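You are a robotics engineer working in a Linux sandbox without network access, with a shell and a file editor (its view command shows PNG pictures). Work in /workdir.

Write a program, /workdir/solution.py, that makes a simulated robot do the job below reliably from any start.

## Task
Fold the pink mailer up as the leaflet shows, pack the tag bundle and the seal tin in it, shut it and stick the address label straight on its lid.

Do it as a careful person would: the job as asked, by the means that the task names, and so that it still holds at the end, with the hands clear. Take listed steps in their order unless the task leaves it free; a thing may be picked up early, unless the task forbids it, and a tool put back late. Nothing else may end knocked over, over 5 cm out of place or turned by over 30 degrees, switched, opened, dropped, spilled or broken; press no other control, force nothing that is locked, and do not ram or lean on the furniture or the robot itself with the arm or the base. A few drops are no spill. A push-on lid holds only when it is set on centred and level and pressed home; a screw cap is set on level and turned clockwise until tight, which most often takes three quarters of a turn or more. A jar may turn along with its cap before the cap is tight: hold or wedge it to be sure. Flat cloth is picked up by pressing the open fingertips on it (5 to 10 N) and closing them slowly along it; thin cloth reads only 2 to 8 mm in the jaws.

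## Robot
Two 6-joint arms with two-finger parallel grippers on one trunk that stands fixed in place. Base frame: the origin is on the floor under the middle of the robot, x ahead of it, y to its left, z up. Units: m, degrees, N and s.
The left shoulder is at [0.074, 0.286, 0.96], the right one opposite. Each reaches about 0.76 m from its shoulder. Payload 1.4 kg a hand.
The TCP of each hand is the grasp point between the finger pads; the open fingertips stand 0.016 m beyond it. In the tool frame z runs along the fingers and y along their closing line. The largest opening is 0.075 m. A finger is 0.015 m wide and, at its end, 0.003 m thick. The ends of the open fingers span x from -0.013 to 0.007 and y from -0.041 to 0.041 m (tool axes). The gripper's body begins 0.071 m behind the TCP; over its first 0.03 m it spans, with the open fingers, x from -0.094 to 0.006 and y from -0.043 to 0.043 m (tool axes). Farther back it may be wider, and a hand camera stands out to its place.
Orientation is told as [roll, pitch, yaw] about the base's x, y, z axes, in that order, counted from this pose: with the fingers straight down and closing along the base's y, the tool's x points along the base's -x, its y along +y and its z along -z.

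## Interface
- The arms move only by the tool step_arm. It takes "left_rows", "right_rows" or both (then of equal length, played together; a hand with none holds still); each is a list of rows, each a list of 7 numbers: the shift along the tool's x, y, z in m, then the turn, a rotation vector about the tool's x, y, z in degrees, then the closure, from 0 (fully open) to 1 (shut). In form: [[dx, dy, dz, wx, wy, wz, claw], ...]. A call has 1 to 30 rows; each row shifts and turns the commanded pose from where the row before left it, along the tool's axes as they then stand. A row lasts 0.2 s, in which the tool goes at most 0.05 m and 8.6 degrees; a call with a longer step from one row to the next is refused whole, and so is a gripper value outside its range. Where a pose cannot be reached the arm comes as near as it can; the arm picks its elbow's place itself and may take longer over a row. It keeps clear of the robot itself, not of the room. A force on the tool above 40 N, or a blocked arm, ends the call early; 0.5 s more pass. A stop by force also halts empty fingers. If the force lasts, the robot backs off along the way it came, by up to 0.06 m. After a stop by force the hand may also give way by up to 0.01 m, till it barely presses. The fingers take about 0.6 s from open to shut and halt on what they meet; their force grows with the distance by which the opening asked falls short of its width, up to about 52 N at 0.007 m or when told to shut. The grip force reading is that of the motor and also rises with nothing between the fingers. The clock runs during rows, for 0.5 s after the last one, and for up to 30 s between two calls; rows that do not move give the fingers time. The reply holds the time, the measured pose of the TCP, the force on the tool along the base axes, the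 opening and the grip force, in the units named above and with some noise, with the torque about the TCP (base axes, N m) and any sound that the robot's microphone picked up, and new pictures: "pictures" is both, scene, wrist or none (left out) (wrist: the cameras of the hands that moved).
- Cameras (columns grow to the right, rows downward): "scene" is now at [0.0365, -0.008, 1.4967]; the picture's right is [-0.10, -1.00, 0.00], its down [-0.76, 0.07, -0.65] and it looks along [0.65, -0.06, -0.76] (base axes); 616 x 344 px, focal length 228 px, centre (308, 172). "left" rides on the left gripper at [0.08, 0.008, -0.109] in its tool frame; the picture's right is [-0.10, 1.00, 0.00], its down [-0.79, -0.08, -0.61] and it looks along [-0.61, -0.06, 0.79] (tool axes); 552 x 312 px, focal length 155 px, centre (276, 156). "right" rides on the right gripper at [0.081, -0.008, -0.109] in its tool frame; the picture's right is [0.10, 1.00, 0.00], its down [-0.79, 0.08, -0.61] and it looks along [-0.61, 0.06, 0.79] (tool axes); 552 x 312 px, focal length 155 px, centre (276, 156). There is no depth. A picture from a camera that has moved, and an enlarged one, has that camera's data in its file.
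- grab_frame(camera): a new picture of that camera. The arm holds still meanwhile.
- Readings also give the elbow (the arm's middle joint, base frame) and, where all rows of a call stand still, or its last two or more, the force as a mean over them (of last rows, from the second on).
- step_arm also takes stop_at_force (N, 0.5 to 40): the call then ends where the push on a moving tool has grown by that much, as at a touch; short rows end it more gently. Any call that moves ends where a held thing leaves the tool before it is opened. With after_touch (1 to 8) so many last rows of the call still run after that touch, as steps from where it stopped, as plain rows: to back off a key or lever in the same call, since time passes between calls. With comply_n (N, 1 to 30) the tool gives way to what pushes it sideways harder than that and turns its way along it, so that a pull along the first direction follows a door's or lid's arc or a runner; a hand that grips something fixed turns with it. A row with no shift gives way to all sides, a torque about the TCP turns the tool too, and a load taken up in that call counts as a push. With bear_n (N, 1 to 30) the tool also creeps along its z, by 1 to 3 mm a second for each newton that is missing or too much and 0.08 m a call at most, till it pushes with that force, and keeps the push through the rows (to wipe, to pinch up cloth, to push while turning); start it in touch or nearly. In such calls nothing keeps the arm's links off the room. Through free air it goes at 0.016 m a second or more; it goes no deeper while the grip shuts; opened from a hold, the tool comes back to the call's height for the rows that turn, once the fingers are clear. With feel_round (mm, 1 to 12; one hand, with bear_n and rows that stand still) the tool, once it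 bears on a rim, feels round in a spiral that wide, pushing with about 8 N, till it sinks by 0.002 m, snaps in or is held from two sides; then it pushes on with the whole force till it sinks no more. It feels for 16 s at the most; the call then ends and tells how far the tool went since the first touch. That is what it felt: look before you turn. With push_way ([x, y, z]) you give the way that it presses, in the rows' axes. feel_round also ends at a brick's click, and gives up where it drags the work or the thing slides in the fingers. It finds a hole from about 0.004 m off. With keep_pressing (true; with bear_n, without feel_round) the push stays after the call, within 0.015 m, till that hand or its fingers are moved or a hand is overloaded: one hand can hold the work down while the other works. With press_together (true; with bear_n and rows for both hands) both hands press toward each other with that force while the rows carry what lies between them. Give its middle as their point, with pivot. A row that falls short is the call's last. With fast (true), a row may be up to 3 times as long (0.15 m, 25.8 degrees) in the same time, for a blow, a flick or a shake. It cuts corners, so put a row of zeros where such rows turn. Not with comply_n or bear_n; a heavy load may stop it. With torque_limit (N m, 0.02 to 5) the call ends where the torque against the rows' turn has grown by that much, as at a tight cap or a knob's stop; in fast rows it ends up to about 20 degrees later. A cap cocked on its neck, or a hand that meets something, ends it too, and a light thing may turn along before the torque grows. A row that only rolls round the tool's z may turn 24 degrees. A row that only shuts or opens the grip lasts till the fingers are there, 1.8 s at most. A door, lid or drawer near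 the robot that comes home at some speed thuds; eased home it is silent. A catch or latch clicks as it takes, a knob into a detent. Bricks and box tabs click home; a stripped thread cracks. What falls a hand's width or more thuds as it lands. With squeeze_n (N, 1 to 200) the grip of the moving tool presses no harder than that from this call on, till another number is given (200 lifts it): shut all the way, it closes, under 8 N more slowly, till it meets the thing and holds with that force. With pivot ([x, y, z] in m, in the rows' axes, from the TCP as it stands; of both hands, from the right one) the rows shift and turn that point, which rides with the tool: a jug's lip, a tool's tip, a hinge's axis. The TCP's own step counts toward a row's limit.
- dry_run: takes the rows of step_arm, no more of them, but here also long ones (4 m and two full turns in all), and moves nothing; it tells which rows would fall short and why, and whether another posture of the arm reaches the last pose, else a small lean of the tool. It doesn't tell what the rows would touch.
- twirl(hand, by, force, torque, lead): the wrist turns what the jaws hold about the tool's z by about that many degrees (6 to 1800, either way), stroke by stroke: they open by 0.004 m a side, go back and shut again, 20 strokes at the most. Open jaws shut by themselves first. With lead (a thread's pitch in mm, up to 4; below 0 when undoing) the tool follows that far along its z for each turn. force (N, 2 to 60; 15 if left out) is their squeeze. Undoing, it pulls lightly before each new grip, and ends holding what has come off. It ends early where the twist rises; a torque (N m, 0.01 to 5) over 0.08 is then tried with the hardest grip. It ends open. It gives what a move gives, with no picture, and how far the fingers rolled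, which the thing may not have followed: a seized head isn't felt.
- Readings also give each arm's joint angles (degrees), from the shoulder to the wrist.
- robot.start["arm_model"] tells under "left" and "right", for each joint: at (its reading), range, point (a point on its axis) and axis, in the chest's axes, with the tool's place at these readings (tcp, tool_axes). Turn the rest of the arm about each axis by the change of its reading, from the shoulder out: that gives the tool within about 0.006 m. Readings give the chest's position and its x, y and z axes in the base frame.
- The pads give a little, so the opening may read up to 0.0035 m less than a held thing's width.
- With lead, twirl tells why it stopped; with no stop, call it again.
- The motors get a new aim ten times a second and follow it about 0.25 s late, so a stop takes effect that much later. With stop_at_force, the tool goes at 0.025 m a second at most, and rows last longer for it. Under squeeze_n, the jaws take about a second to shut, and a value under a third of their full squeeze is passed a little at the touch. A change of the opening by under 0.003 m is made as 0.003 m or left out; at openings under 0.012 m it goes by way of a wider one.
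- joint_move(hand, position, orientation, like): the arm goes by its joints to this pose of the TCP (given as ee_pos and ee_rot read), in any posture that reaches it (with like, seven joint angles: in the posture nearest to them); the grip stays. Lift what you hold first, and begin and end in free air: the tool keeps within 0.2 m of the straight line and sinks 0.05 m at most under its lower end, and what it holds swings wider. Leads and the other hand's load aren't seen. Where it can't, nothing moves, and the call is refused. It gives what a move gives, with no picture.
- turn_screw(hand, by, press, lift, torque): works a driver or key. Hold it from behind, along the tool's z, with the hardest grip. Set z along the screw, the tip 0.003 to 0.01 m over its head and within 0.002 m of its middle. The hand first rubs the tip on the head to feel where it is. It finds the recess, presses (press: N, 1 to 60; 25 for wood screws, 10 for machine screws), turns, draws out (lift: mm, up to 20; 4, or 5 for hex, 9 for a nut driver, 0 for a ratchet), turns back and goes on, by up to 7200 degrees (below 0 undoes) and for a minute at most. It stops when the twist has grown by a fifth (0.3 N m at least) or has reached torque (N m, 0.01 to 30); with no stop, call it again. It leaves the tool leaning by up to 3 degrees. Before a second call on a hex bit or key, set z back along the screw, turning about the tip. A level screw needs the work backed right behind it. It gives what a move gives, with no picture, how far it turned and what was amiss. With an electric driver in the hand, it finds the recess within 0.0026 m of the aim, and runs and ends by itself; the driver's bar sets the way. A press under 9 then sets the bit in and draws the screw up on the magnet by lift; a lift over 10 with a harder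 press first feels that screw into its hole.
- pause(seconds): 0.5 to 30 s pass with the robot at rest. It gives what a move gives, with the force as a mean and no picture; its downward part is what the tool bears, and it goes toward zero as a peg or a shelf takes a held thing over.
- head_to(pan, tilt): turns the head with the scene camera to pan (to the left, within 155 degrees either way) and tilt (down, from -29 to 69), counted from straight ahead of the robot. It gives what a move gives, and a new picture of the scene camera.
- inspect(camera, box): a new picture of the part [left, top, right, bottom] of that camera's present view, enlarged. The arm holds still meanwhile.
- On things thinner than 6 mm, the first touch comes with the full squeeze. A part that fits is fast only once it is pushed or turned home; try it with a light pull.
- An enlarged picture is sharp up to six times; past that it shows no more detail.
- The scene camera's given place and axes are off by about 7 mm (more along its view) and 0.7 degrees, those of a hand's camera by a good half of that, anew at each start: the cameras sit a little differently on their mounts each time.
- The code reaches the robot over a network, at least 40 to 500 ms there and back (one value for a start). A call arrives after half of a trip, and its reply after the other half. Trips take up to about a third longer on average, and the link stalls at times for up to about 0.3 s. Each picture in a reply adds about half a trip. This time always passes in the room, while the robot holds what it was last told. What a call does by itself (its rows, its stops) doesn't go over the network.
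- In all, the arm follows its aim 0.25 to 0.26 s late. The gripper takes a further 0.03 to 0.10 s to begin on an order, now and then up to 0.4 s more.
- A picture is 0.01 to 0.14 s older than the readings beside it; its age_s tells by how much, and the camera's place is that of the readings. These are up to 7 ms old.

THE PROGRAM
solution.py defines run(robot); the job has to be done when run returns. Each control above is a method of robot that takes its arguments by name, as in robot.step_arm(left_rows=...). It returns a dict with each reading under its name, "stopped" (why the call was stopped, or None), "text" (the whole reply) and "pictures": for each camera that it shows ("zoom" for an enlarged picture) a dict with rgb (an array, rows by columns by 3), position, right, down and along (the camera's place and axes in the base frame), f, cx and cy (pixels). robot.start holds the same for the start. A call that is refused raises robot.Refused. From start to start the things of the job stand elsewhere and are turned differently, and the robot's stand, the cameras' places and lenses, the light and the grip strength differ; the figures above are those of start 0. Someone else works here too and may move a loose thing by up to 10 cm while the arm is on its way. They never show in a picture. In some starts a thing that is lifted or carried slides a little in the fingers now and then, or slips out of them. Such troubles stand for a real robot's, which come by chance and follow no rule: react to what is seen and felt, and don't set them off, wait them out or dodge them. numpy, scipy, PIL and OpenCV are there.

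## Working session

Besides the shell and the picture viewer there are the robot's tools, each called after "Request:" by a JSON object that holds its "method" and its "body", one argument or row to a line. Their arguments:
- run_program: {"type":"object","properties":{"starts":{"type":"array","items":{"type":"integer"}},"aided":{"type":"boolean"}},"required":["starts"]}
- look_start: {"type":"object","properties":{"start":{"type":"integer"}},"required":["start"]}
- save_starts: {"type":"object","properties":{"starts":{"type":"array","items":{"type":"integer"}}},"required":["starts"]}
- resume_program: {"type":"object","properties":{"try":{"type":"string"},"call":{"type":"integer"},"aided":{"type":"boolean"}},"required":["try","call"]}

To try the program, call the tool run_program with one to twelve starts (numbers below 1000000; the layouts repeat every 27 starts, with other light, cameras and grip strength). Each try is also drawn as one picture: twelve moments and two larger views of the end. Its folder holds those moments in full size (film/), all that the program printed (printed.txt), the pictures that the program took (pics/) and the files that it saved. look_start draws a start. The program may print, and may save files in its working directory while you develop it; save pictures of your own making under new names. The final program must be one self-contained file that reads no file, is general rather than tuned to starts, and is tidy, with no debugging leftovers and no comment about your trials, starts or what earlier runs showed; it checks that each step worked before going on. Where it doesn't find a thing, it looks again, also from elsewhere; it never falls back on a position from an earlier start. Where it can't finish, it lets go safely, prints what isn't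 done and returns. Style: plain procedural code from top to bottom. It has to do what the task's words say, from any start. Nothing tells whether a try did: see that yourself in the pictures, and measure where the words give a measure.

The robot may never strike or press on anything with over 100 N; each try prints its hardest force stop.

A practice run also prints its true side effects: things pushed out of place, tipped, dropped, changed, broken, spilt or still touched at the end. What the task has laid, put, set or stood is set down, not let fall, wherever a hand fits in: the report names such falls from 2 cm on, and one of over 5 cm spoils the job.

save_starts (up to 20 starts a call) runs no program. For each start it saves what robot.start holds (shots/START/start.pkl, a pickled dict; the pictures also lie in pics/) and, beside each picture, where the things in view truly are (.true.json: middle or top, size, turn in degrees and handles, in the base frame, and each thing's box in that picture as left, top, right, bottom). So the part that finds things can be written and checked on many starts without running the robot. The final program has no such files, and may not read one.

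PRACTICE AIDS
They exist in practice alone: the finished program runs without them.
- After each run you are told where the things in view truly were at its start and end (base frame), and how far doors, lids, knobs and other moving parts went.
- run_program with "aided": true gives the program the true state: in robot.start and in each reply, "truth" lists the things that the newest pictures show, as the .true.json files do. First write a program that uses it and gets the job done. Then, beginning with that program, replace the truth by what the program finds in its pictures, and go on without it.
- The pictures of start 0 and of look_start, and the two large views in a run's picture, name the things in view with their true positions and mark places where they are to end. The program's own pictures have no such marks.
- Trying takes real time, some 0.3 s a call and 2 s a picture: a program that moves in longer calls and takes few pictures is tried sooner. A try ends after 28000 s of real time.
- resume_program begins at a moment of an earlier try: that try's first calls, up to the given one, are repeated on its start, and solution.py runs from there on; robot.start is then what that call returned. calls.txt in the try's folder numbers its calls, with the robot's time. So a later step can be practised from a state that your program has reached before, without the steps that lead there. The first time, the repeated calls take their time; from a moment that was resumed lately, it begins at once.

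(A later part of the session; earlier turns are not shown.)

```bash
cd /workdir; cat src/g_room.py src/h_acts.py
```

```text
#= Finding the things on the desk
BOARD_TOP=DESK+0.009
FEEDER_TOP=BOARD_TOP+0.075
def rectangle(left,right,near,far): return np.array([(left,near),(right,near),(right,far),(left,far)])/1000
def disc(radius): return np.array([turn(Z,a)[:2,0] for a in range(0,360,15)])*radius/1000
def grid(centre,half,cell,z):
    steps=np.arange(-round(half/cell),round(half/cell)+1)*cell
    return np.dstack(np.broadcast_arrays(centre[0]+steps[:,None],centre[1]+steps,z))
def overhead(cam,image,points):
    """What an image of this camera shows at a grid of points."""
    uv=project(cam,points).astype('f4'); fine=np.linalg.norm(uv[len(uv)//2,1+len(uv)//2]-uv[len(uv)//2,len(uv)//2])
    return cv2.remap(blur(image.astype('f4'),max(0.3,fine/2.5)),uv,None,cv2.INTER_LINEAR)
def stencil(outline,hole,yaw,cell,size):
    """A kernel that averages over an outline, without its hole."""
    mask=np.zeros((2*size+1,2*size+1),'u1')
    for corners,value in ((outline,255),(hole,0)):
        if corners is not None: cv2.fillPoly(mask,[np.round(((corners@turn(Z,yaw)[:2,:2].T/cell*(1-0.5*cell/np.abs(corners).max())+size)[:,::-1])*16).astype('i4')],value,cv2.LINE_AA,4)
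    return (mask/mask.sum()).astype('f4')
def colours(cam):
    """Maps of the white, pale, dark and teal parts of a picture, whatever the light."""
    red,blue,light=tints(cam['rgb']); wood=cam['wood']>0.5
    warmth,usual=(np.percentile((red-blue)[wood],70),np.median(light[wood])) if wood.mean()>0.03 else (0.38,115)
    white=ramp(warmth-red+blue,0.2,0.34)*ramp(light/usual,0.8,1.25)*(1-cam['pink'])
    pale=ramp(-red-blue,-0.14,-0.09)*ramp(red,-0.06,0)*(1-cam['wood'])*ramp(light/usual,0.4,0.7)
    return dict(white=white,pale=pale,dark=ramp(-light/usual,-0.85,-0.6),teal=ramp(-red,0.02,0.14)*ramp(-blue,-0.16,-0.08))
# Each thing's symmetry, and its looks from above as (colour, weight, outline, hole).
LOOKS={'label':(360,[('white',1,rectangle(-30,30,-42.5,42.5),None),('white',-0.6,rectangle(-38,38,-50,50),rectangle(-30,30,-42.5,42.5)),('dark',0.7,rectangle(-58,58,-16,98),rectangle(-32,32,-44,44))]),
'tag bundle':(180,[('white',1.3,rectangle(-38,38,-21,21),None),('white',-1.3,rectangle(-46,46,-29,29),rectangle(-38,38,-21,21))]),
'seal tin':(1,[('teal',2.2,disc(21),None),('teal',-2.2,disc(32),disc(23))])}
LOOKS['packed tag bundle']=(180,[('pale',*layer[1:]) for layer in LOOKS['tag bundle'][1]])
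def search(name,cam,centre,half,cell,yaws):
    layers=LOOKS[name][1]; size=int(max(np.linalg.norm(layer[2],axis=1).max() for layer in layers)/cell)+2; points=grid(centre,half+size*cell,cell,centre[2])
    maps=colours(cam); views={colour:overhead(cam,maps[colour],points) for colour,*_ in layers}; points=points[size:-size,size:-size]; options=[]
    for yaw in yaws:
        score=sum(weight*cv2.matchTemplate(views[colour],stencil(outline,hole,yaw,cell,size),cv2.TM_CCORR) for colour,weight,outline,hole in layers)
        score=blur(score,0.002/cell); options.append((-score.max(),dict(p=points.reshape(-1,3)[score.argmax()],R=turn(Z,yaw),score=score.max())))
    return cheapest(options)[1]
def locate(name,cam,centre,half):
    """The place near centre that looks most like this thing, with a score near 1 if it is there."""
    symmetry=LOOKS[name][0]; rough=search(name,cam,centre,half,0.003,range(0,symmetry,10))
    return search(name,cam,rough['p'],0.008,0.001,heading(rough['R'])+np.arange(-9,10,1.5)*(symmetry>1) if symmetry>1 else [0])
def placed(thing,points): return thing['p']+points@thing['R'].T
def block(xs,ys,zs): return np.array([(x,y,z) for x in xs for y in ys for z in zs],float)/1000
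def place_feeder(label):
    """Note the feeder, which stands under the label's inner end, and the label's sticky free end."""
    sides=np.linspace(-60,60,9); points=block(sides,sides+41,(0,-20,-40,-60)); shell=(np.abs(points[:,:2]-[0,0.041]).max(1)>0.059)|(points[:,2]==0)
    end=np.r_[block(range(-36,37,12),[-26],[0]),block(range(-30,31,10),[-42],[0])]
    S['label']=label; S['feeder']=thick(placed(label,points[shell]),0.002); S['room']=np.r_[S['fixed'],S['feeder'],thick(placed(label,end),0.003)]
def front_edge(cam):
    """The desk's front edge, as its inward normal and that normal's product with its points."""
    light=tints(cam['rgb'])[2]; top=cam['wood']*ramp(light/np.median(light[cam['wood']>0.5]),0.55,0.75)
    points=grid((0.45,0),0.45,0.002,DESK)[50:250,50::3]; wood,pink=overhead(cam,top,points),overhead(cam,cam['pink'],points); found=[]
    for j in range(wood.shape[1]):
        i=np.argmax(np.convolve(wood[:,j],np.ones(15)/15,'valid')>0.8)
        if i>10 and pink[i-10:i+5,j].max()<0.3 and wood[i-10:i-4,j].max()<0.3: found.append(points[i+8,j]-X*0.002*(wood[i-6:i+9,j].sum()-0.5))
    if len(found)<12: raise RuntimeError('found no edge of the desk')
    found=np.array(found); pairs=np.random.default_rng(0).integers(len(found),size=(200,2))
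    normals=[unit(np.cross(found[max(pair)]-found[min(pair)],Z)) for pair in pairs if pair[0]!=pair[1]]; starts=[found[a] for a,b in pairs if a!=b]
    on_line=max((np.abs((found-start)@normal)<0.003 for normal,start in zip(normals,starts)),key=np.sum)
    slope,at=np.polyfit(found[on_line,1],found[on_line,0],1); normal=unit([1,-slope,0])
    # A dark moulding carries the top on beyond the veneer.
    return normal,normal[0]*at-0.057
def inside_edge(points): return points@S['edge'][0]-S['edge'][1]
def map_desk(cam):
    """Note how much room each place on the desk has, and where things stand in the hands' way."""
    points=grid((0.4,0),0.7,0.005,DESK); label=S['label']; local=(points-label['p'])@label['R']
    bare=(overhead(cam,cam['wood'],points)>0.4)|(overhead(cam,cv2.dilate(silhouette(frames(S['box']),cam),np.ones((7,7))),points)>0.1)|(inside_edge(points)<0.2)
    board=(np.abs(local[...,0])<0.087)&(np.abs(local[...,1]+0.045)<0.162); clutter=cv2.morphologyEx((~bare).astype('u1'),cv2.MORPH_OPEN,np.ones((4,4)))>0
    # The board's things hide the desk behind them, but nothing stands there.
    shade=np.zeros(cam['pink'].shape,'u1'); corners=placed(label,np.r_[block((-90,90),(-210,120),(-84,-55)),block((-65,65),(-45,105),[0])])
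    cv2.fillConvexPoly(shade,cv2.convexHull(project(cam,corners).astype('i4')),1); clutter&=overhead(cam,cv2.dilate(shade,np.ones((5,5))),points)<0.1
    S['space']=distance_transform_edt(~(clutter|board))*0.005
    rim=points[(np.abs(distance_transform_edt(clutter)-3)<0.5)&(np.abs(points[...,1])<0.62)&(points[...,0]<0.82)]; rim=rim[np.unique(np.round(rim/0.035),axis=0,return_index=True)[1]]
    S['fixed']=np.concatenate([thick(rim+Z*z+X*0.2*z,0.02) for z in (0.02,0.07,0.12,0.17,0.22)])
    place_feeder(label)
def space(places):
    """The distance to the nearest thing on the desk, from places given as x + iy."""
    return sample(S['space'],np.stack([places.imag+0.7,places.real+0.3],-1)/0.005)
def snapshot(centre=None,half=0.):
    """A picture of the head camera: all of it, or enlarged to what lies within half of centre."""
    if centre is None: picture=S['robot'].grab_frame(camera='scene')['pictures']['scene']
    else: picture=enlarged(centre,half)
    cam=shifted(camera(picture),*S['head flaw'])
    return prepared(dict(cam,robot=robot_in(cam)))
def robot_in(cam):
    """A generous mask of where the arms and their mounting plate show in a picture."""
    mask=np.zeros(cam['rgb'].shape[:2],'u1'); cv2.fillConvexPoly(mask,project(cam,block((60,160),(-450,450),[865])[[0,1,3,2]]).astype('i4'),1)
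    for hand in HANDS:
        balls=shape(hand,*where(hand),S[hand]['claw']); sizes=cam['f']*(balls[:,3]*1.4+0.016)/np.maximum((balls[:,:3]-cam['p'])@cam['R'][:,2],0.1)
        for (u,v),size in zip(np.clip(project(cam,balls[:,:3]),-9999,9999),sizes): cv2.circle(mask,(int(u),int(v)),int(size),1,-1)
    return mask
def enlarged(centre,half):
    cam=S['head']; height,width=cam['rgb'].shape[:2]; tall=np.clip(cam['f']*half/((centre-cam['p'])@cam['R'][:,2]),height/12,height/2); size=np.array([tall*width/height,tall])
    middle=np.clip(project(cam,centre),size,[width,height]-size)
    return S['robot'].inspect(camera='scene',box=[int(v) for v in (*(middle-size),*(middle+size))])['pictures']['zoom']
def middle_of(box,cam):
    """Where to point the head camera, and how widely, to see all of the mailer."""
    points=card(box)[:,:3]; uv=project(cam,points); low,high=uv.min(0),uv.max(0); depth=(box['p']-cam['p'])@cam['R'][:,2]
    return cam['p']+depth*cam['R']@[*((low+high)/2-cam['centre'])/cam['f'],1],max((high-low)*[0.56,1])/2*depth/cam['f']+0.045
def find_mailer(box,cam):
    """Where on the desk a mailer in this state lies, from a wide picture."""
    points=grid((0.42,0.05),0.5,0.005,DESK); pink=cv2.morphologyEx((overhead(cam,cam['pink'],points)>0.5).astype('u1'),cv2.MORPH_OPEN,np.ones((5,5)))
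    count,patches,sizes,_=cv2.connectedComponentsWithStats(pink)
    if count<2: raise RuntimeError('cannot see the mailer')
    centre=points[patches==1+sizes[1:,cv2.CC_STAT_AREA].argmax()].mean(0); box=dict(box,p=box['p']*Z+centre*[1,1,0])
    options=[refined(state,cam,[0.03,0.03,8,0.01]+[0.01]*len(CREASES),(6,4,3))[0] for state in best_places(box,cam,0.16,range(0,360,5))[:6]]
    return max(options,key=lambda state:likeness(state,cam))
#= Looking, and trying until it is done
def look(*moved,others=(),tilt=0.01):
    """Fit the mailer to a new picture. The creases named may have any angle."""
    guess=S['box']; others=[*others,*S.pop('maybe',())]; cam=snapshot(*middle_of(guess,S['head'])); box,quality=estimate([guess,*others],cam,moved,tilt)
    log_if(quality['share']<0.65,'poor look %.2f'%quality['share'],true_text(box))
    if quality['share']<0.65 and all(map(is_parked,HANDS)):
        near=box if quality['share']>0.5 else find_mailer(guess,snapshot()); cam=snapshot(*middle_of(near,S['head'])); flat=level(near)
        others=[level(box)]+([] if S['locked'] else [tipped(flat,angle,back=angle) for angle in (15,30,45,60)])
        box,quality=max([(box,quality),estimate([near,*others],cam,moved,3)],key=lambda option:likeness(option[0],cam))
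    S['box']=box if tilt>1 or tilt_of(box)>8 else level(box)
    log_look(cam,[guess,*others],moved,tilt,quality)
def is_parked(hand): return np.linalg.norm(S[hand]['goal'][0]-parked(hand)[0])<0.001
def let_go():
    """Take both hands off whatever they touch, and park them."""
    for hand in sorted(HANDS,key=lambda hand:S[hand]['grip'] is not None):
        if is_parked(hand): continue
        take_stock(hand)
        for _ in range(3):
            try:
                if S[hand]['grip'] or opening(hand)>0.003: go(hand,(None,None,closure(opening(hand)+0.018)),hold=3)
                S[hand]['grip']=None; tip,R=S[hand]['goal']; ways=[tip+0.05*unit(lift*Z-R[:,2]) for lift in (0,0.7,2)]
                go(hand,(cheapest([(trouble(hand,end,R,1,around(hand)),end) for end in ways])[1],R,None)); park(hand); break
            except RuntimeError as snag: print(snag)
def insist(what,done,action,*arguments,moved=(),tries=4):
    """Act, step back and look, until it is done."""
    for _ in range(tries):
        if done(): return
        log('==',what)
        try: action(*arguments); park()
        except RuntimeError as snag: print('While trying to %s, %s.'%(what,snag)); log('SNAG',snag); let_go()
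        look(*moved)
    if not done(): raise RuntimeError('could not '+what)
def bent(name,least): return lambda:S['box'][name]>least
#= Holding the mailer
def fingertips(claw):
    half=CORNERS/[1,2,1]; apart=Y*(0.0015+0.0375*(1-claw))
    return np.r_[half+apart,half-apart]
def best_stance(hand,tips,axes,claw,things,extra=0):
    fine=reachable(hand,tips,axes)>2; tips,axes,extra=tips[fine],axes[fine],np.broadcast_to(extra,fine.shape)[fine]
    if not fine.any(): return np.inf,None
    cost=trouble(hand,tips,axes,claw,thinned(things),0.022)+shortfall(reachable(hand,tips-0.04*axes[:,:,2],axes),6)+extra+1+axes[:,2,2]; k=cost.argmin()
    return cost[k],(tips[k],axes[k],claw)
def plan_press(hand,points,things,tilts=(0,18,32,45)):
    """The shut fingertips set on one of these points."""
    axes=leanings(tilts,8); lowest=(CORNERS@axes[:,2].T).min(0)[:,None]*Z
    return cheapest([best_stance(hand,point-lowest,axes,1,things,rank/5) for rank,point in enumerate(points)])
def plan_hold(hand,spots,things):
    """The fingertips set on the flat card; wide apart if there is room, so that it cannot turn."""
    box=S['box']; axes=np.array([turn(Z,a)@turn(Y,lean)@DOWN for a in range(0,360,15) for lean in range(-45,46,15)])
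    lowest=(fingertips(0.3)@axes[:,2].T).min(0)[:,None]*Z; span=np.abs(axes[:,:,1]@box['R'])*26; points=[spot(box,'base',x,y,0.75) for x,y in spots]
    cost,shut=plan_press(hand,points,things)
    return cheapest([(cost+6,shut)]+[best_stance(hand,points[k]-lowest,axes,0.3,things,k/5+99*((abs(y)+span[:,1]>48)|(abs(x)+span[:,0]>198))) for k,(x,y) in enumerate(spots)])
def hover(hand,stance,height=0.008):
    above=(stance[0]+height*Z,*stance[1:3]); travel(hand,drawn_back(above,0.035)); go(hand,above); settle(hand,2)
def hold(hand,stance,force=15,height=0.008):
    hover(hand,stance,height); go(hand,[(*stance,-Z*force*k/3) for k in range(4)],step=0.008)
    log_lag(hand,'hold')
def plan_prop(hand,xs,angle,things):
    """Open jaws with one fingertip on the base and the other against the back wall."""
    box=dict(S['box'],back=angle); normal=frames(box)['back'][0][:,2]; line=STANCES[:,:,1]@box['R']; line*=np.sign(line[:,2:]); options=[]
    fine=(line[:,2]>0.34)&(line[:,2]<0.6)&(line[:,1]>0.6); axes,line=STANCES[fine],line[fine]@box['R'].T; backward=box['R'][:,1]
    for rank,x in enumerate(xs):
        tips=spot(box,'base',x,0,0.75)-(fingertips(0)@axes[:,2].T).min(0)[:,None]*Z
        tips+=((spot(box,'back',0,56,0.75)-tips)@normal-(normal@axes@fingertips(0).T).min(1))[:,None]*backward/(backward@normal)
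        beyond=np.abs((tips+0.039*line-box['p'])@box['R'][:,0])>0.072
        room=np.minimum(gap(hand,tips,axes,0,card(box,branch('lid'))),gap(hand,tips-line*0.0375*0.45,axes,0.45,card(S['box'],branch('back')))+0.004)
        options.append(best_stance(hand,tips,axes,0,things,rank/5+99*beyond+shortfall(room,0.012)))
    return cheapest(options)
def narrowed(stance,claw):
    """A stance of open jaws, closed so that the lower finger stays where it is."""
    tip,R=stance[:2]
    return tip-R[:,1]*np.sign(R[2,1])*0.0375*claw,R,claw
def gripping(box,grip,claw=1):
    """The stance of a grip, which is a panel's name and the jaws' place and axes on that panel."""
    R,p=frames(box)[grip[0]]
    return p+R@grip[1],R@grip[2],claw
def grip_at(box,name,stance):
    R,p=frames(box)[name]
    return name,(stance[0]-p)@R,R.T@stance[1]
def wall_grip(x,lean,roll): return 'front',np.array([x/1000,-0.088,0]),turn(X,90)@turn(Y,lean)@turn(Z,roll)@DOWN
def entry_of(box,grip,**angles):
    """Open jaws before and astride a panel, set as if its crease had this angle."""
    stance=gripping(box,grip)[0],gripping(dict(box,**angles),grip)[1],0.45
    return [drawn_back(stance,0.05),stance]
def wall_entry(grip): return entry_of(S['box'],grip,front=max(S['box']['front'],70))
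def plan_grip(hand,xs,states,things,leans=(15,25,35,45)):
    """A grip on the front wall that can follow the mailer through these states."""
    near=np.r_[raised(card(S['box'],all_but('front'))),S['room']]; things=thinned(things); options=[]
    for rank,x in enumerate(xs):
        for lean,roll in [(lean,roll) for lean in leans for roll in (0,180)]:
            grip=wall_grip(x,-SIDE[hand]*lean,roll); cost=3*worst(hand,wall_entry(grip),near,0.018)+worst(hand,[gripping(state,grip) for state in states],things,0.022)
            options.append((cost+rank/5+abs(lean)/60,grip))
    return cheapest(options)
def plan_side_grip(hand,states,things):
    """A grip on this hand's locked side wall that can follow the mailer through these states."""
    near=np.r_[raised(card(S['box'],all_but(*side_parts(hand)))),S['room']]; things=thinned(things); options=[]
    for y,lean,roll in [(y,lean,roll) for y in (0,-15) for lean in (10,20,30,40) for roll in (90,-90)]:
        grip='base',np.array([-83.4*SIDE[hand],y,32])/1000,turn(X,lean)@turn(Z,roll)@DOWN
        options.append((3*worst(hand,wall_entry(grip),near,0.018)+worst(hand,[gripping(state,grip) for state in states],things,0.022)+lean/60-y/30,grip))
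    return cheapest(options)
def take(hand,grip,entry):
    travel(hand,entry[0]); go(hand,entry[1]); settle(hand)
    S[hand]['grip']=grip; go(hand,(None,None,1),hold=2); log('grip',hand,grip[0],grip[1],'opening',opening(hand))
    if opening(hand)<S.get('card',0)*0.4-0.0001: raise RuntimeError('the jaws missed the '+grip[0])
def grip_wall(hand,grip): take(hand,grip,wall_entry(grip))
def carry(hand,states,force=0,hold=1):
    """Take the gripped mailer through these states, bearing down with force."""
    go(hand,[(*gripping(state,S[hand]['grip']),-force*Z) for state in states],step=0.012,swing=4,hold=hold); S['box']=dict(states[-1])
def release(hand):
    go(hand,(None,None,1)); go(hand,(None,None,0.3),hold=2); S[hand]['grip']=None; back_off(hand,0.055)
#= Bending a crease with a fingertip
def springs_back_to(angle): return max(0,0.6*(angle-12))
def crease_moment(name,rest,angle):
    """About the moment in N m that bends a crease from rest to this angle."""
    return np.ptp(PANELS[name]['outline']@PANELS[name]['axis'])*np.clip((angle-rest)/(12+rest/1.5),0,1)
def standoff(point,axes,normal,balls):
    """How far from a panel the fingertip is when it touches, and how much sooner the wedge does."""
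    faces=WEDGE[:,:3]@np.swapaxes(axes,-1,-2); rate=(faces@normal+1e-9)[...,None]; crossing=(WEDGE[:,3:]-faces@(balls[:,:3]-point).T)/rate
    leave=np.where(rate>0,crossing,np.inf).min(-2); hit=leave>np.where(rate<0,crossing,-np.inf).max(-2); own=(normal@axes@CORNERS.T).max(-1)
    return own+CARD/2,np.maximum(0,np.where(hit,leave,0).max(-1)-own)
def off_panel(tip,normal): return np.maximum(tip-0.012*normal,[-1,-1,DESK+0.008])
def smoothest(hand,stations):
    """One stance from each station, so that the sum of costs and joint travel is least."""
    angles=[joints(hand,tips,axes)*[1,1,1,1,1,0.7] for tips,axes,*_ in stations]; total=stations[0][2]; links_back=[]
    for before,after,station in zip(angles,angles[1:],stations[1:]):
        step=total+cdist(after,before,'sqeuclidean')/30**2; links_back.append(step.argmin(1)); total=step.min(1)+station[2]
    picks=[total.argmin()]
    for link in links_back[::-1]: picks.insert(0,link[picks[0]])
    return total.min(),picks
def plan_push(hand,spots,states,moments,leave_at,side=1,things=NOTHING):
    """A fingertip's way that pushes one of the spots through these states of the mailer."""
    still=[n for n in NAMES if np.allclose(card(states[0],[n]),card(states[-1],[n]))]; moving=[card(state,all_but(*still)) for state in states]
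    things=thinned(np.r_[raised(card(states[0],still)),S['room'],things]); options=[]
    for rank,(name,x,y) in enumerate(spots):
        stations=[]
        for k,(state,own) in enumerate(zip(states,moving)):
            point,normal=spot(state,name,x,y),side*frames(state)[name][0][:,2]; axes=STANCES[reachable(hand,point,STANCES)>1]
            if not len(axes): break
            near,sooner=standoff(point,axes,normal,own); tips=point-normal*(near+sooner)[:,None]
            cost=trouble(hand,tips,axes,1,things)+shortfall(gap(hand,tips,axes,1,own,False),0.02)+(sooner/0.007)**2+shortfall(tips[:,2]-DESK,0.006)+1-axes[:,:,2]@unit([0.3,-0.4*SIDE[hand],-1])
            if k in (0,leave_at): cost+=trouble(hand,off_panel(tips,normal)-0.045*axes[:,:,2],axes,1,np.r_[things,own],0.012)
            stations.append((tips,axes,cost,normal,point))
        else:
            cost,picks=smoothest(hand,stations); options.append((cost/len(states)+rank/8,[(s[0][i],s[1][i],*s[3:]) for s,i in zip(stations,picks)]))
    cost,line=cheapest(options)
    if line is None: raise RuntimeError('the %s hand cannot reach the %s'%(hand,spots[0][0]))
    lever=np.linalg.norm(line[1][3]-line[0][3])/np.linalg.norm(line[1][2]-line[0][2]); way=[(tip,R,1,normal*moment/lever) for (tip,R,normal,_),moment in zip(line,moments)]
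    def away(tip,R,normal,_): return [drawn_back((off_panel(tip,normal),R,1),far) for far in (0,0.045)]
    easing=[(*way[k][:3],way[k][3]*max(0,k-leave_at-1)/(len(way)-leave_at)/2) for k in range(len(way)-2,leave_at-1,-1)]
    return cost,dict(enter=away(*line[0])[::-1],way=way,leave=easing+away(*line[leave_at]),swept=raised(np.concatenate(moving)))
def plan_fold(hand,box,name,spots,top,things=NOTHING):
    angles=np.linspace(box[name],top,max(3,int((top-box[name])/18)+2)); leave_at=max(0,np.sum(angles<springs_back_to(top)-5)-1)
    return plan_push(hand,spots,[dict(box,**{name:a}) for a in angles],[crease_moment(name,box[name],a) for a in angles],leave_at,1,things)
def taken_by(hand,plan): return np.r_[sweep(hand,plan['way']+plan['leave']),plan['swept'],S['room']]
def enter(hand,plan):
    travel(hand,plan['enter'][0]); go(hand,plan['enter'][1]); settle(hand)
def lean_in(hand,most=4):
    """Push harder, by at most so many newtons, while the fingertip stays behind its aim."""
    push=S[hand]['push']; give=np.radians(np.sum((unit(push)@jacobian(hand,S[hand]['q']))**2/STIFFNESS)); more=0
    for _ in range(3):
        behind=lag(hand)@unit(push)
        if behind<0.002 or more>=most: break
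        more=min(most,more+behind/give); go(hand,(None,None,None,push+more*unit(push)),hold=1)
def bend(hand,plan):
    go(hand,plan['way'],step=0.012,hold=1); lean_in(hand); wait(5); log_lag(hand,'bend'); log_peek(); go(hand,plan['leave'],step=0.015)
def follow(hand,way,most):
    """Go through the stances two at a time, pushing toward where the fingertip should be."""
    more=np.zeros(3)
    for k in range(0,len(way),2):
        go(hand,[(*stance[:3],stance[3]+more) for stance in way[k:k+2]],step=0.01); J=jacobian(hand,S[hand]['q'])
        more=more+0.7*np.linalg.solve(np.radians(J/STIFFNESS@J.T)+0.002*np.eye(3),lag(hand)); more*=min(1,most/np.linalg.norm(more))
```

```bash
cd /workdir; cat src/i_fold.py
```

```text
#= Getting ready
def survey():
    """Find the feeder, the desk's edge and the free room."""
    cam=S['head']=snapshot(); rough=locate('label',cam,(0.55,-0.2,FEEDER_TOP),0.3)
    S['label']=locate('label',snapshot(rough['p'],0.13),rough['p'],0.02); S['edge']=front_edge(cam); map_desk(cam)
    log_survey(cam)
    if S['label']['score']<0.9: raise RuntimeError('cannot see the label')
def get_ready():
    """Clear the view, find the mailer, and learn the flaws of arms and cameras on it."""
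    S['box']=dict(lying_at(0.45,0.1,-90),**dict.fromkeys(CREASES,0)); S['head flaw']=(np.zeros(6),Z); park()
    S['reply']=S['robot'].head_to(pan=0,tilt=58); S['head']=snapshot(); S['box']=find_mailer(S['box'],S['head']); survey()
    for _ in range(3):
        rest_head(S['box']); before=S['box']; views=[]
        for hand in HANDS:
            for stance in sorted(viewpoints(hand,spot(before,'base',0,40),10),key=lambda stance:joints(hand,*stance[:2])[5]): travel(hand,stance,0.05); views.append(hand_view(hand))
            park(hand)
        look()
        if np.linalg.norm(S['box']['p']-before['p'])>0.004: continue
        flaws,S['box'],count=flaws_from(views,before); log_flaws(views,before,flaws,count)
        if count>=6 and rest_head(S['box']): break
    else: raise RuntimeError('could not measure the arms against the mailer')
    for hand in HANDS: S[hand]['flaws']=flaws[hand]
    survey(); look()
#= Sliding the flat blank
def planar(points): return points[...,0]+1j*points[...,1]
def shoves():
    """Pushes on the blank's rim, each with the pole that it turns the blank about, and how far."""
    solid=planar(np.concatenate(list(POINTS.values()))); point,outward=planar(BORDER),planar(OUTWARD)
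    free=np.abs((point+0.016*outward)[:,None]-solid).min(1)>0.0148; centre=solid.mean(); radius=np.abs(solid-centre).mean()
    choices=np.broadcast_arrays(point[free][1::3,None,None],outward[free][1::3,None,None],np.radians([-16,0,16])[:,None],np.array([0.007,0.014,0.026,0.045,0.07,0.1]))
    point,outward,slant,length=(a.ravel() for a in choices); force=-outward*np.exp(1j*slant)
    spin=(np.conj(point-centre)*force).imag/radius**2+1e-6; pole=centre+1j*force/spin
    return point,outward,pole,np.sign(spin)*length/np.abs(point-pole)
def misplacement(place,facing,goal,rim):
    """How far the blank is from its goal, about 1 being near enough, and how tight it lies."""
    tight=np.maximum(0,0.025-space(place[...,None]+facing[...,None]*rim)).max(-1); off=(place-goal[0])/goal[1]
    return np.sqrt((off.imag/0.008)**2+(off.real/0.025)**2+(np.angle(facing/goal[1])/0.07)**2)+tight*200,tight
def edge_station():
    """Where the blank's front wall juts over the desk's edge and its sides lie free."""
    inward=planar(S['edge'][0]); places=inward*(S['edge'][1]+0.068+1j*np.arange(0.11,0.26,0.01))
    tight=np.maximum(0,0.035-space(places[:,None]-1j*inward*planar(BORDER))).max(1)
    return places[np.argmin(tight*5+np.abs(places.imag-0.13))],-1j*inward
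def off_station():
    box=S['box']
    return misplacement(planar(box['p']),planar(box['R'][:,0]),edge_station(),planar(BORDER))
def nudge():
    """Push the blank once by its rim, looking two pushes ahead."""
    box=S['box']; place,facing=planar(box['p']),planar(box['R'][:,0]); goal=edge_station(); now,tight=off_station()
    point,outward,pole,angle=shoves(); rim=np.unique(point)[::2]; spin=np.exp(1j*angle); shift=pole*(1-spin)
    places,facings=place+facing*shift,facing*spin; after,tighter=misplacement(places,facings,goal,rim)
    first=np.argsort(after+1000*np.maximum(0,tighter-max(tight,0.01)))[:200]; onward=places[first,None]+facings[first,None]*shift,facings[first,None]*spin
    second=np.argsort(misplacement(*onward,goal,rim[:1])[0],1)[:,:40]; later=misplacement(*(np.take_along_axis(a,second,1) for a in onward),goal,rim)[0].min(1)
    axes=leanings((0,22,42),6); lowest=(CORNERS@axes[:,2].T).min(0)[:,None]*Z; room=thinned(S['room']); options=[]
    for i,cost in sorted(zip(first,np.minimum(after[first],0.75*later+0.25*after[first]+0.3)),key=lambda pair:pair[1]):
        if cost>cheapest(options)[0]: break
        line=place+facing*np.r_[point[i]+0.014*outward[i],pole[i]+(point[i]+0.004*outward[i]-pole[i])*np.exp(1j*angle[i]*np.linspace(0,1,5))]
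        tips=np.c_[line.real,line.imag,np.full(6,DESK)]
        if space(line).min()<0.012 or inside_edge(tips).min()<0.012: continue
        for hand in HANDS:
            costs=np.max([trouble(hand,tip-lowest,axes,1,room) for tip in (tips[0],tips[0]+0.04*Z,tips[-1])],0)/2+1-axes[:,2,2]**2; k=costs.argmin()
            if costs[k]<4: options.append((cost+costs[k],(hand,i,tips-lowest[k],axes[k])))
    hand,i,tips,R=affordable(cheapest(options),'push the blank',np.inf if options else 0)
    log('nudge',hand,'now %.1f'%now,np.round(point[i]*1000),'to',np.round(places[i]*1000),np.degrees(np.angle(facings[i])).round())
    travel(hand,(tips[0]+0.04*Z,R,1)); go(hand,(tips[0]+0.006*Z,R,1)); settle(hand)
    way=[(b,R,1,1.5*unit(b-a)-2*Z) for a,b in zip(tips,tips[1:])]; go(hand,[(tips[0],R,1,-Z),(tips[0],R,1,-2*Z)],step=0.012); follow(hand,way[:1]+way+way[-1:]*4,4)
    log_lag(hand,'nudge')
    end=tips[-1]-0.006*unit(tips[-1]-tips[-2]); box.update(lying_at(places[i].real,places[i].imag,np.degrees(np.angle(facings[i]))))
    go(hand,[(end,R,1,-Z),(end+0.04*Z,R,1)])
#= Raising the back and the front wall
def over_edge(flat,tilt): return tipped(flat,-tilt,-inside_edge(flat['p']))
def see_tilted(flat):
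    """Where the blank that is tilted over the desk's edge would lie if it were level, and its tilt."""
    cam=snapshot(*middle_of(flat,S['head'])); rough=max(range(0,36,2),key=lambda tilt:likeness(over_edge(flat,tilt),cam))
    def make(x): return over_edge(slid(flat,*x[:3]),x[3]),cam
    fits=[fit(make,[0,0,0,rough+more],[0.01,0.01,4,8],(16,12,8,5,3))[0] for more in (-4,0,4)]; x=max(fits,key=lambda x:likeness(*make(x)))
    log('tilted',x*[1e3,1e3,1,1]); log_picture(cam,'seesaw',make(x)[0])
    return slid(flat,*x[:3]),x[3]
def seesaw(flat,stance):
    """Press the jutting front wall down, on an arc round the desk's edge, until the lid has risen."""
    lever=-inside_edge(stance[0]); angle=16; hover('right',stance,0.006); go('right',stance,step=0.003)
    for _ in range(4):
        inward,down=direction(angle)*[-lever,lever]+[lever,0]
        go('right',(stance[0]+(inward+0.15*down)*S['edge'][0]-down*Z,stance[1],1,-1.5*Z),step=0.003,hold=2); flat,tilt=see_tilted(flat)
        log_lag('right','seesaw')
        if tilt>=17: return flat,tilt
        angle+=min(8,21-tilt)
    raise RuntimeError('the blank did not tilt over the edge')
def wing_grip(slant): return 'left wing',np.array([-0.098,0.182,0]),turn(Z,slant)@turn(Y,-90)@turn(Z,90)@DOWN
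def wing_states(flat,tilt,goal,bend,top):
    """The blank held by its wing: drawn from the edge to its goal, and with its back wall raised."""
    flat=dict(flat,**{'left wing':bend}); goal=dict(flat,p=goal['p'],R=goal['R']); path=[on_the_way(flat,goal,share) for share in (0,0.3,0.6,1)]
    drawn=[tipped(state,-angle,-min(0.113,inside_edge(state['p']))) for state,angle in zip(path,np.linspace(tilt,13,4))]
    return drawn,[dict(goal,back=angle) for angle in np.linspace(20,top,4)]
def on_the_way(a,b,share): return dict(b,**dict(zip('pR',between((a['p'],a['R']),(b['p'],b['R']),share))))
def plan_wing(flat,tilt):
    room=thinned(S['room']); options=[]
    for goal in (home(),station(0.39,0.13,-90)):
        for slant,bend,top in [(slant,bend,top) for slant in (0,8,16,26) for bend in (20,26,33) for top in (75,65,55)]:
            grip=wing_grip(slant); drawn,arc=wing_states(flat,tilt,goal,bend,top); entry=entry_of(over_edge(flat,tilt),grip,**{'left wing':bend})
            cost=worst('left',entry+[gripping(state,grip) for state in drawn+arc],room)+bend/15+(75-top)/8
            options.append((cost,(grip,entry,drawn,arc)))
    return cheapest(options)
def lift_lid():
    """Tilt the blank over the desk's edge, pinch a wing, draw it back and lift the lid by that."""
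    insist("slide the blank to the desk's edge",lambda:off_station()[0]<1.3,nudge,tries=14)
    flat=S['box']; entry=affordable(plan_wing(flat,20),'pinch the wing')[1]
    things=np.r_[sweep('left',entry),raised(card(over_edge(flat,21))),S['room']]; points=[spot(flat,'base',x,y,0.75) for y in (-103,-96,-90) for x in (20,50,-30)]
    pressing=affordable(plan_press('right',[p for p in points if inside_edge(p)<-0.016] or points,things,(0,18,32,40,48,55)),'tilt the blank',40)
    flat,tilt=seesaw(flat,pressing); grip,entry,drawn,arc=affordable(plan_wing(flat,tilt),'pinch the wing'); S['box']=over_edge(flat,tilt)
    take('left',grip,entry); log_peek(); go('right',(pressing[0]+0.008*Z,pressing[1],1),step=0.004); back_off('right'); park('right')
    carry('left',drawn+arc[:1]); look(others=[flat],tilt=3); seen=level(S['box'])
    if S['box']['back']-tilt_of(S['box'])<8: raise RuntimeError('the wing slipped out')
    S['card']=opening('left')
    arc=[dict(state,p=seen['p'],R=seen['R']) for state in arc]; grip=S['left']['grip']=grip_at(arc[0],'left wing',S['left']['goal'])
    things=np.concatenate([sweep('left',[gripping(state,grip) for state in arc]),S['room']]+[raised(card(state)) for state in arc])
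    hold('right',affordable(plan_hold('right',[(50,-15),(70,-25),(110,-15)],things),'hold the blank'),height=0.015)
    carry('left',arc[1:],hold=20); log_peek(); carry('left',[dict(arc[0],back=springs_back_to(arc[-1]['back'])+4)]); release('left'); back_off('right')
def bend_back(top):
    """Hold the blank down and push its back wall over to this angle."""
    box=S['box']; spots=[('back',-70,102),('lid',-60,135),('lid',-70,165)]
    plan=plan_fold('left',box,'back',spots,top)[1]; holding=affordable(plan_hold('right',[(60,-25),(110,-15),(130,0),(150,0),(170,0)],np.r_[taken_by('left',plan),raised(card(box))]),'hold the mailer')
    plan=affordable(plan_fold('left',box,'back',spots,top,sweep('right',[holding])),'bend the back wall over')
    hold('right',holding); enter('left',plan); bend('left',plan); box['back']=min(83,springs_back_to(top)); back_off('right')
def station(x,y,yaw,ideal_reach=0.12):
    """The mailer at a place near (x, y) that leaves it on the desk and clear of other things."""
    states=[dict(S['box'],**lying_at(max(x+dx,S['edge'][1]+0.07),y+dy,yaw)) for dx in (0,-0.015,-0.03) for dy in np.arange(-0.02,ideal_reach,0.01)]
    def cost(state):
        balls=card(state); low=balls[balls[:,2]<BOARD_TOP+0.005]
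        return max(0,0.03-space(planar(low)).min(),0.02-(cdist(balls[:,:3],S['room'][:,:3])-S['room'][:,3]).min())*5+np.hypot(*(state['p'][:2]-[x,y]))
    return min(states,key=cost)
def home(): return station(0.39,0.13,-80)
def tip_onto_lid():
    flat=S['box']; top=flat['back']-8; states=[flat]+[tipped(flat,tilt,back=top) for tilt in np.linspace(0,top,5)[1:]]
    plan=affordable(plan_push('left',[('lid',x,y) for y in (190,160) for x in (-40,0)],states,[0,0.03,0.03,0.03,0.25],4,-1),'tip the mailer')
    enter('left',plan); go('left',plan['way']+plan['leave'],step=0.015); S['box']=states[-1]; park()
    look('back',others=[flat]+[tipped(flat,top+more,back=top+more) for more in (-8,8)],tilt=5)
def raise_front():
    """Tip the mailer onto its lid, pinch the front wall, and keep that upright while setting it down."""
    if tilt_of(S['box'])<20: tip_onto_lid()
    now=S['box']; flat=level(now); options=[]
    if tilt_of(now)<20: S['box']=flat; raise RuntimeError('the mailer did not stay tipped')
    S['box']=flat; goal=home(); S['box']=now
    _,y,z=(spot(now,'front',0,-113.3)-flat['p'])@flat['R']*1000; tilt=np.arcsin(np.clip((z-57)/112,0,1))
    def over(box,grip,y,z,claw): return spot(box,'base',grip[0],y,z),box['R']@turn(Y,grip[1])@turn(Z,grip[2])@DOWN,claw
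    path=[on_the_way(flat,goal,share) for share in (0.2,0.6,0.9,1)]
    for grip in [(x,lean,roll) for x in (45,-45) for lean in (0,15,30,45) for roll in (0,180)]:
        way=[over(flat,grip,y+13,z+25,0.3),over(flat,grip,y+13,z-28,0.3),over(flat,grip,y+13,z-28,1)]
        way+=[over(box,grip,56-112*np.cos(t),112*np.sin(t)+29,1) for box,t in zip(path,np.linspace(tilt,0,4))]+[over(goal,grip,-56,29,0.3),over(goal,grip,-62,85,0.3)]
        options.append((worst('right',way,around('right'))+grip[1]/60+(grip[0]<0)/2,(grip,way)))
    grip,way=affordable(cheapest(options),'pinch the front wall')
    travel('right',way[0]); go('right',way[1]); settle('right'); S['right']['grip']=grip; go('right',way[2],hold=2); log('opening',opening('right')); log_peek()
    go('right',way[3:7],step=0.012,hold=20); log_peek(); go('right',way[7],hold=2); S['right']['grip']=None; go('right',way[8]); S['box']=dict(goal,front=48)
#= The ears
def fold_back_ear(hand):
    box=S['box']; s=-SIDE[hand]; name=hand+' back ear'; other=OTHER[hand]; held=dict(box,back=86); spots=[(name,s*120,75)]
    things=np.r_[taken_by(hand,plan_fold(hand,held,name,spots,135)[1]),raised(card(held,all_but('back',*branch('lid'))))]
    prop=affordable(plan_prop(other,[-s*10,-s*30,-s*50],86,things),'prop the back wall')
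    plan=affordable(plan_fold(hand,held,name,spots,135,sweep(other,[prop])),'fold the '+name)
    hold(other,narrowed(prop,0.45),14); go(other,[(*narrowed(prop,claw),-14*Z) for claw in np.linspace(0.45,0,5)[1:]]); S['box']=held
    enter(hand,plan); bend(hand,plan); held[name]=80; park(hand)
    go(other,(*narrowed(prop,0.45),-5*Z)); back_off(other); held['back']=box['back']
def fold_front_ear(hand):
    box=S['box']; s=-SIDE[hand]; name=hand+' front ear'; other=OTHER[hand]; held=dict(box,front=80); spots=[(name,s*120,-85)]
    things=np.r_[taken_by(hand,plan_fold(hand,held,name,spots,128)[1]),raised(card(box,branch('back')))]
    grip=affordable(plan_grip(other,[s*20,-s*25,-s*40],[held,dict(box,front=90)],things),'hold the front wall')
    plan=affordable(plan_fold(hand,held,name,spots,128,sweep(other,[gripping(held,grip)])),'fold the '+name)
    grip_wall(other,grip); carry(other,[held],12); enter(hand,plan); bend(hand,plan); S['box'][name]=80; park(hand)
    release(other); S['box']['front']=max(box['front'],55)
#= The side walls
def direction(angle): return np.array([np.cos(np.radians(angle)),np.sin(np.radians(angle))])
def straddle(box,s,upper,lean,width,push,y=-5):
    """Jaws across side s, given by the upper or inner fingertip's (x, z) and their width in mm."""
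    middle=upper+direction(-lean)*width/2
    return spot(box,'base',s*middle[0],y,middle[1]),box['R']@turn(Y,s*lean)@turn(X,22)@turn(Z,90)@DOWN,closure(width/1000),box['R']@[s*push[0],0,push[1]]
def raising(box,s,k):
    """The k-th of seven stances that lift a side from underneath."""
    angle,out,width=((14,38,0),(26,38,0),(40,38,0),(52,36,0),(64,30,30),(77,24,45),(90,20,45))[k]; normal=direction(angle+90)
    return straddle(box,s,[85.8,0]+direction(angle)*(63+out)-normal*3,55,width,normal*1.9,np.interp(angle,[14,52],[-30,-5]))
def rolling(box,s):
    """One finger stays outside the wall while the other rolls the lining over the ears."""
    way=[]
    for angle in (115,140,165,190):
        normal=direction(angle+90); way.append(straddle(box,s,[85.8,58.7]+direction(angle)*24-normal,55,45,np.minimum(normal*6,[-2,9])))
    return way
def locking(box,s):
    """Crease the rim, take the lining down inside, and pinch and rock it until its tabs click."""
    stations=[(53,53,20,(-2,-14)),(35,36,34,(0,-5)),(15,31,44,(0,-2)),(-4,28,48,(0,-1)),(-4,14,49,(0,0)),(-4,0,50,(0,0)),(3,7,50,(0,0)),(8,7,50,(0,0)),(8,0,50,(0,-2)),(0,0,50,(0,-2))]; way=[]
    for lean,ajar,depth,push in stations:
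        upper=[80.4,59]-depth*direction(90-ajar); way.append(straddle(box,s,upper,lean,max(5,(87-upper[0])/direction(lean)[0])+8*(lean>50),push))
    return way
def lifted(box):
    """The mailer held up for a finger to get under a side: only its front, while it is limp."""
    return dict(box,p=box['p']+0.04*Z) if S['locked'] else tipped(box,22,front=68)
def side_ways(hand,start,end):
    """The mailer's states and the hand's stances, from under the side to half way up."""
    s=-SIDE[hand]; states=[on_the_way(start,end,share) for share in (0,0.1,0.4,0.7,1)]
    way=[raising(state,s,k) for k,state in enumerate(states)]; tip,R=way[0][:2]
    return states,[(tip+start['R']@[s*x,0,z],R,1) for x,z in ((0.032,0.03),(0.032,-0.012),(0,-0.012),(0,0))],way
def side_station(hand):
    """Where to lift the mailer for a finger to get under a side, and where to close that side."""
    s=-SIDE[hand]; room=thinned(S['room']); options=[]
    for y,yaw in [(y,yaw) for y in (0.15,0.17,0.2,0.23) for yaw in (-90,-82,-98)]:
        end=dict(station(0.385,y,yaw),front=90); cost=worst(hand,[raising(end,s,k) for k in (3,5,6)]+rolling(end,s)+locking(end,s),room)+abs(yaw+90)/20+abs(y-0.15)*20
        for aside,up in [(aside,up) for aside in (0,0.04,0.08) for up in (0,0.04,0.08)[:3 if S['locked'] else 1]]:
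            start=dict(end,p=end['p']+[0,-SIDE[hand]*aside,up]); _,entry,way=side_ways(hand,start,end)
            options.append((cost+worst(hand,entry+way,room)+10*(aside+up),(start,end)))
    return affordable(cheapest(options),'close the %s side'%hand)
def raise_side(hand,start,end):
    """Lift the gripped mailer, get a finger under its side and bend that up while setting it down."""
    s=-SIDE[hand]; other=OTHER[hand]; box=S['box']; states,entry,way=side_ways(hand,start,end)
    if S['locked']: carry(other,[dict(box,p=box['p']+0.02*Z),lifted(start)])
    else: carry(other,[dict(box,front=80),dict(start,front=80),tipped(start,12,front=68),lifted(start)])
    log_peek(); travel(hand,entry[0]); go(hand,entry[1:],step=0.012); carry(other,states[:1],0 if S['locked'] else 6)
    move({hand:way,other:[(*gripping(state,S[other]['grip']),-6*Z*(state['p'][2]<DESK+0.002)) for state in states]},step=0.012); carry(other,[end],14)
    follow(hand,[raising(end,s,5),raising(end,s,6)],3); go(hand,[raising(end,s,k)[:3] for k in (5,4,3,2)]); S['box'][hand+' wall']=50; back_off(hand)
def push_upright(hand):
    box=S['box']; states=[dict(box,back=angle) for angle in np.linspace(box['back']-5,98,3)]
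    plan=affordable(plan_push(hand,[('lid',-SIDE[hand]*65,y) for y in (200,150)],states,[0,0.04,0.1],0,things=around(hand)),'push the back wall upright')
    enter(hand,plan); go(hand,plan['way'],step=0.012,hold=15); log_peek(); go(hand,plan['leave']); box['back']=85
def meeting(box,hand):
    """The way from outside a half raised side to where its lining lies over the ears."""
    s=-SIDE[hand]
    if box[hand+' rim']+box[hand+' lining']>40: way=[straddle(box,s,np.array([x,26])-70*direction(-55),55,70,(push,0)) for x,push in ((135,0),(105,-1),(88,-2))]+rolling(box,s)[2:]
    else: way=[raising(box,s,k) for k in range(int(np.clip(box[hand+' wall']/13-1.7,0,4)),7)]+rolling(box,s)
    return [drawn_back(way[0],0.05),way[0][:3]],way[1:]
def lock_side(hand):
    """Roll the lining over the ears and rock it until its tabs click into the base."""
    box=S['box']; entry,way=meeting(box,hand); travel(hand,entry[0]); go(hand,entry[1]); settle(hand); follow(hand,way,3); log_peek()
    way=locking(box,-SIDE[hand]); S['heard']=''
    go(hand,way[0],step=0.008,hold=12); log_peek(); go(hand,way[1:4],step=0.008,hold=1); log_peek(); go(hand,way[4:6],step=0.002,hold=3)
    for _ in range(2):
        go(hand,way[6:8],hold=2); go(hand,way[8],hold=3); go(hand,way[9],hold=2)
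        if 'click' in S['heard']: break
    else: go(hand,(None,None,1),hold=3)
    log('heard',S['heard']); log_peek(); go(hand,(None,None,0.65),hold=3); back_off(hand,0.07); box.update(dict.fromkeys(side_parts(hand),90),front=88,back=88)
def stays_closed(hand):
    """Whether a side that no hand holds stands closed; if its tabs are out, it springs open."""
    parts=side_parts(hand); sprung=dict(S['box'],**dict(zip(parts,(50,42,60,80,80))),front=88 if S['locked'] else 52)
    look(*parts[:3],others=[sprung]); wall,rim,lining=(S['box'][n] for n in parts[:3])
    return wall>80 and wall+rim+lining>255
def close_side(hand):
    s=-SIDE[hand]; other=OTHER[hand]; wall=hand+' wall'; start,end=side_station(hand); states=side_ways(hand,start,end)[0]
    things=np.r_[sweep(hand,[raising(end,s,4)]+rolling(end,s)+locking(end,s)),S['room']]
    states=[lifted(start)]+states
    grip_wall(other,affordable(plan_side_grip(other,states,things) if S['locked'] else plan_grip(other,[-s*20,-s*30,-s*40],states,things),'hold the mailer'))
    if S['box'][wall]<25: raise_side(hand,start,end)
    else: carry(other,[dict(S['box'],front=85),dict(end,front=85),end]); carry(other,[end],14)
    park(hand); look(wall)
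    if S['box'][wall]<25: raise RuntimeError('the side slipped off the finger')
    if S['box']['back']<82: push_upright(hand)
    lock_side(hand); park(hand); release(other); park(other)
    if 'click' in S['heard'] or stays_closed(hand):
        S['box'].update(dict.fromkeys(side_parts(hand),90),front=88,back=88); S['locked']|={'front','back',*side_parts(hand)}
def fold_up():
    step('ready',get_ready)
    step('back',insist,'lift the lid',bent('back',17),lift_lid,moved=['back'])
    step('half',insist,'raise the back wall',bent('back',42),bend_back,108,moved=['back'])
    step('front',insist,'raise the front wall',bent('front',30),raise_front,moved=['front','back'])
    step('over',insist,'stand the back wall up',bent('back',76),bend_back,152,moved=['back'])
    for hand in ('right','left'): step('b'+hand,insist,'fold the %s back ear'%hand,bent(hand+' back ear',58),fold_back_ear,hand,moved=[hand+' back ear'])
    for hand in ('right','left'): step('f'+hand,insist,'fold the %s front ear'%hand,bent(hand+' front ear',58),fold_front_ear,hand,moved=['front',hand+' front ear'])
    for hand in HANDS: step('s'+hand,insist,'close the %s side'%hand,lambda:hand+' wall' in S['locked'],close_side,hand,moved=side_parts(hand)[:3])
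```

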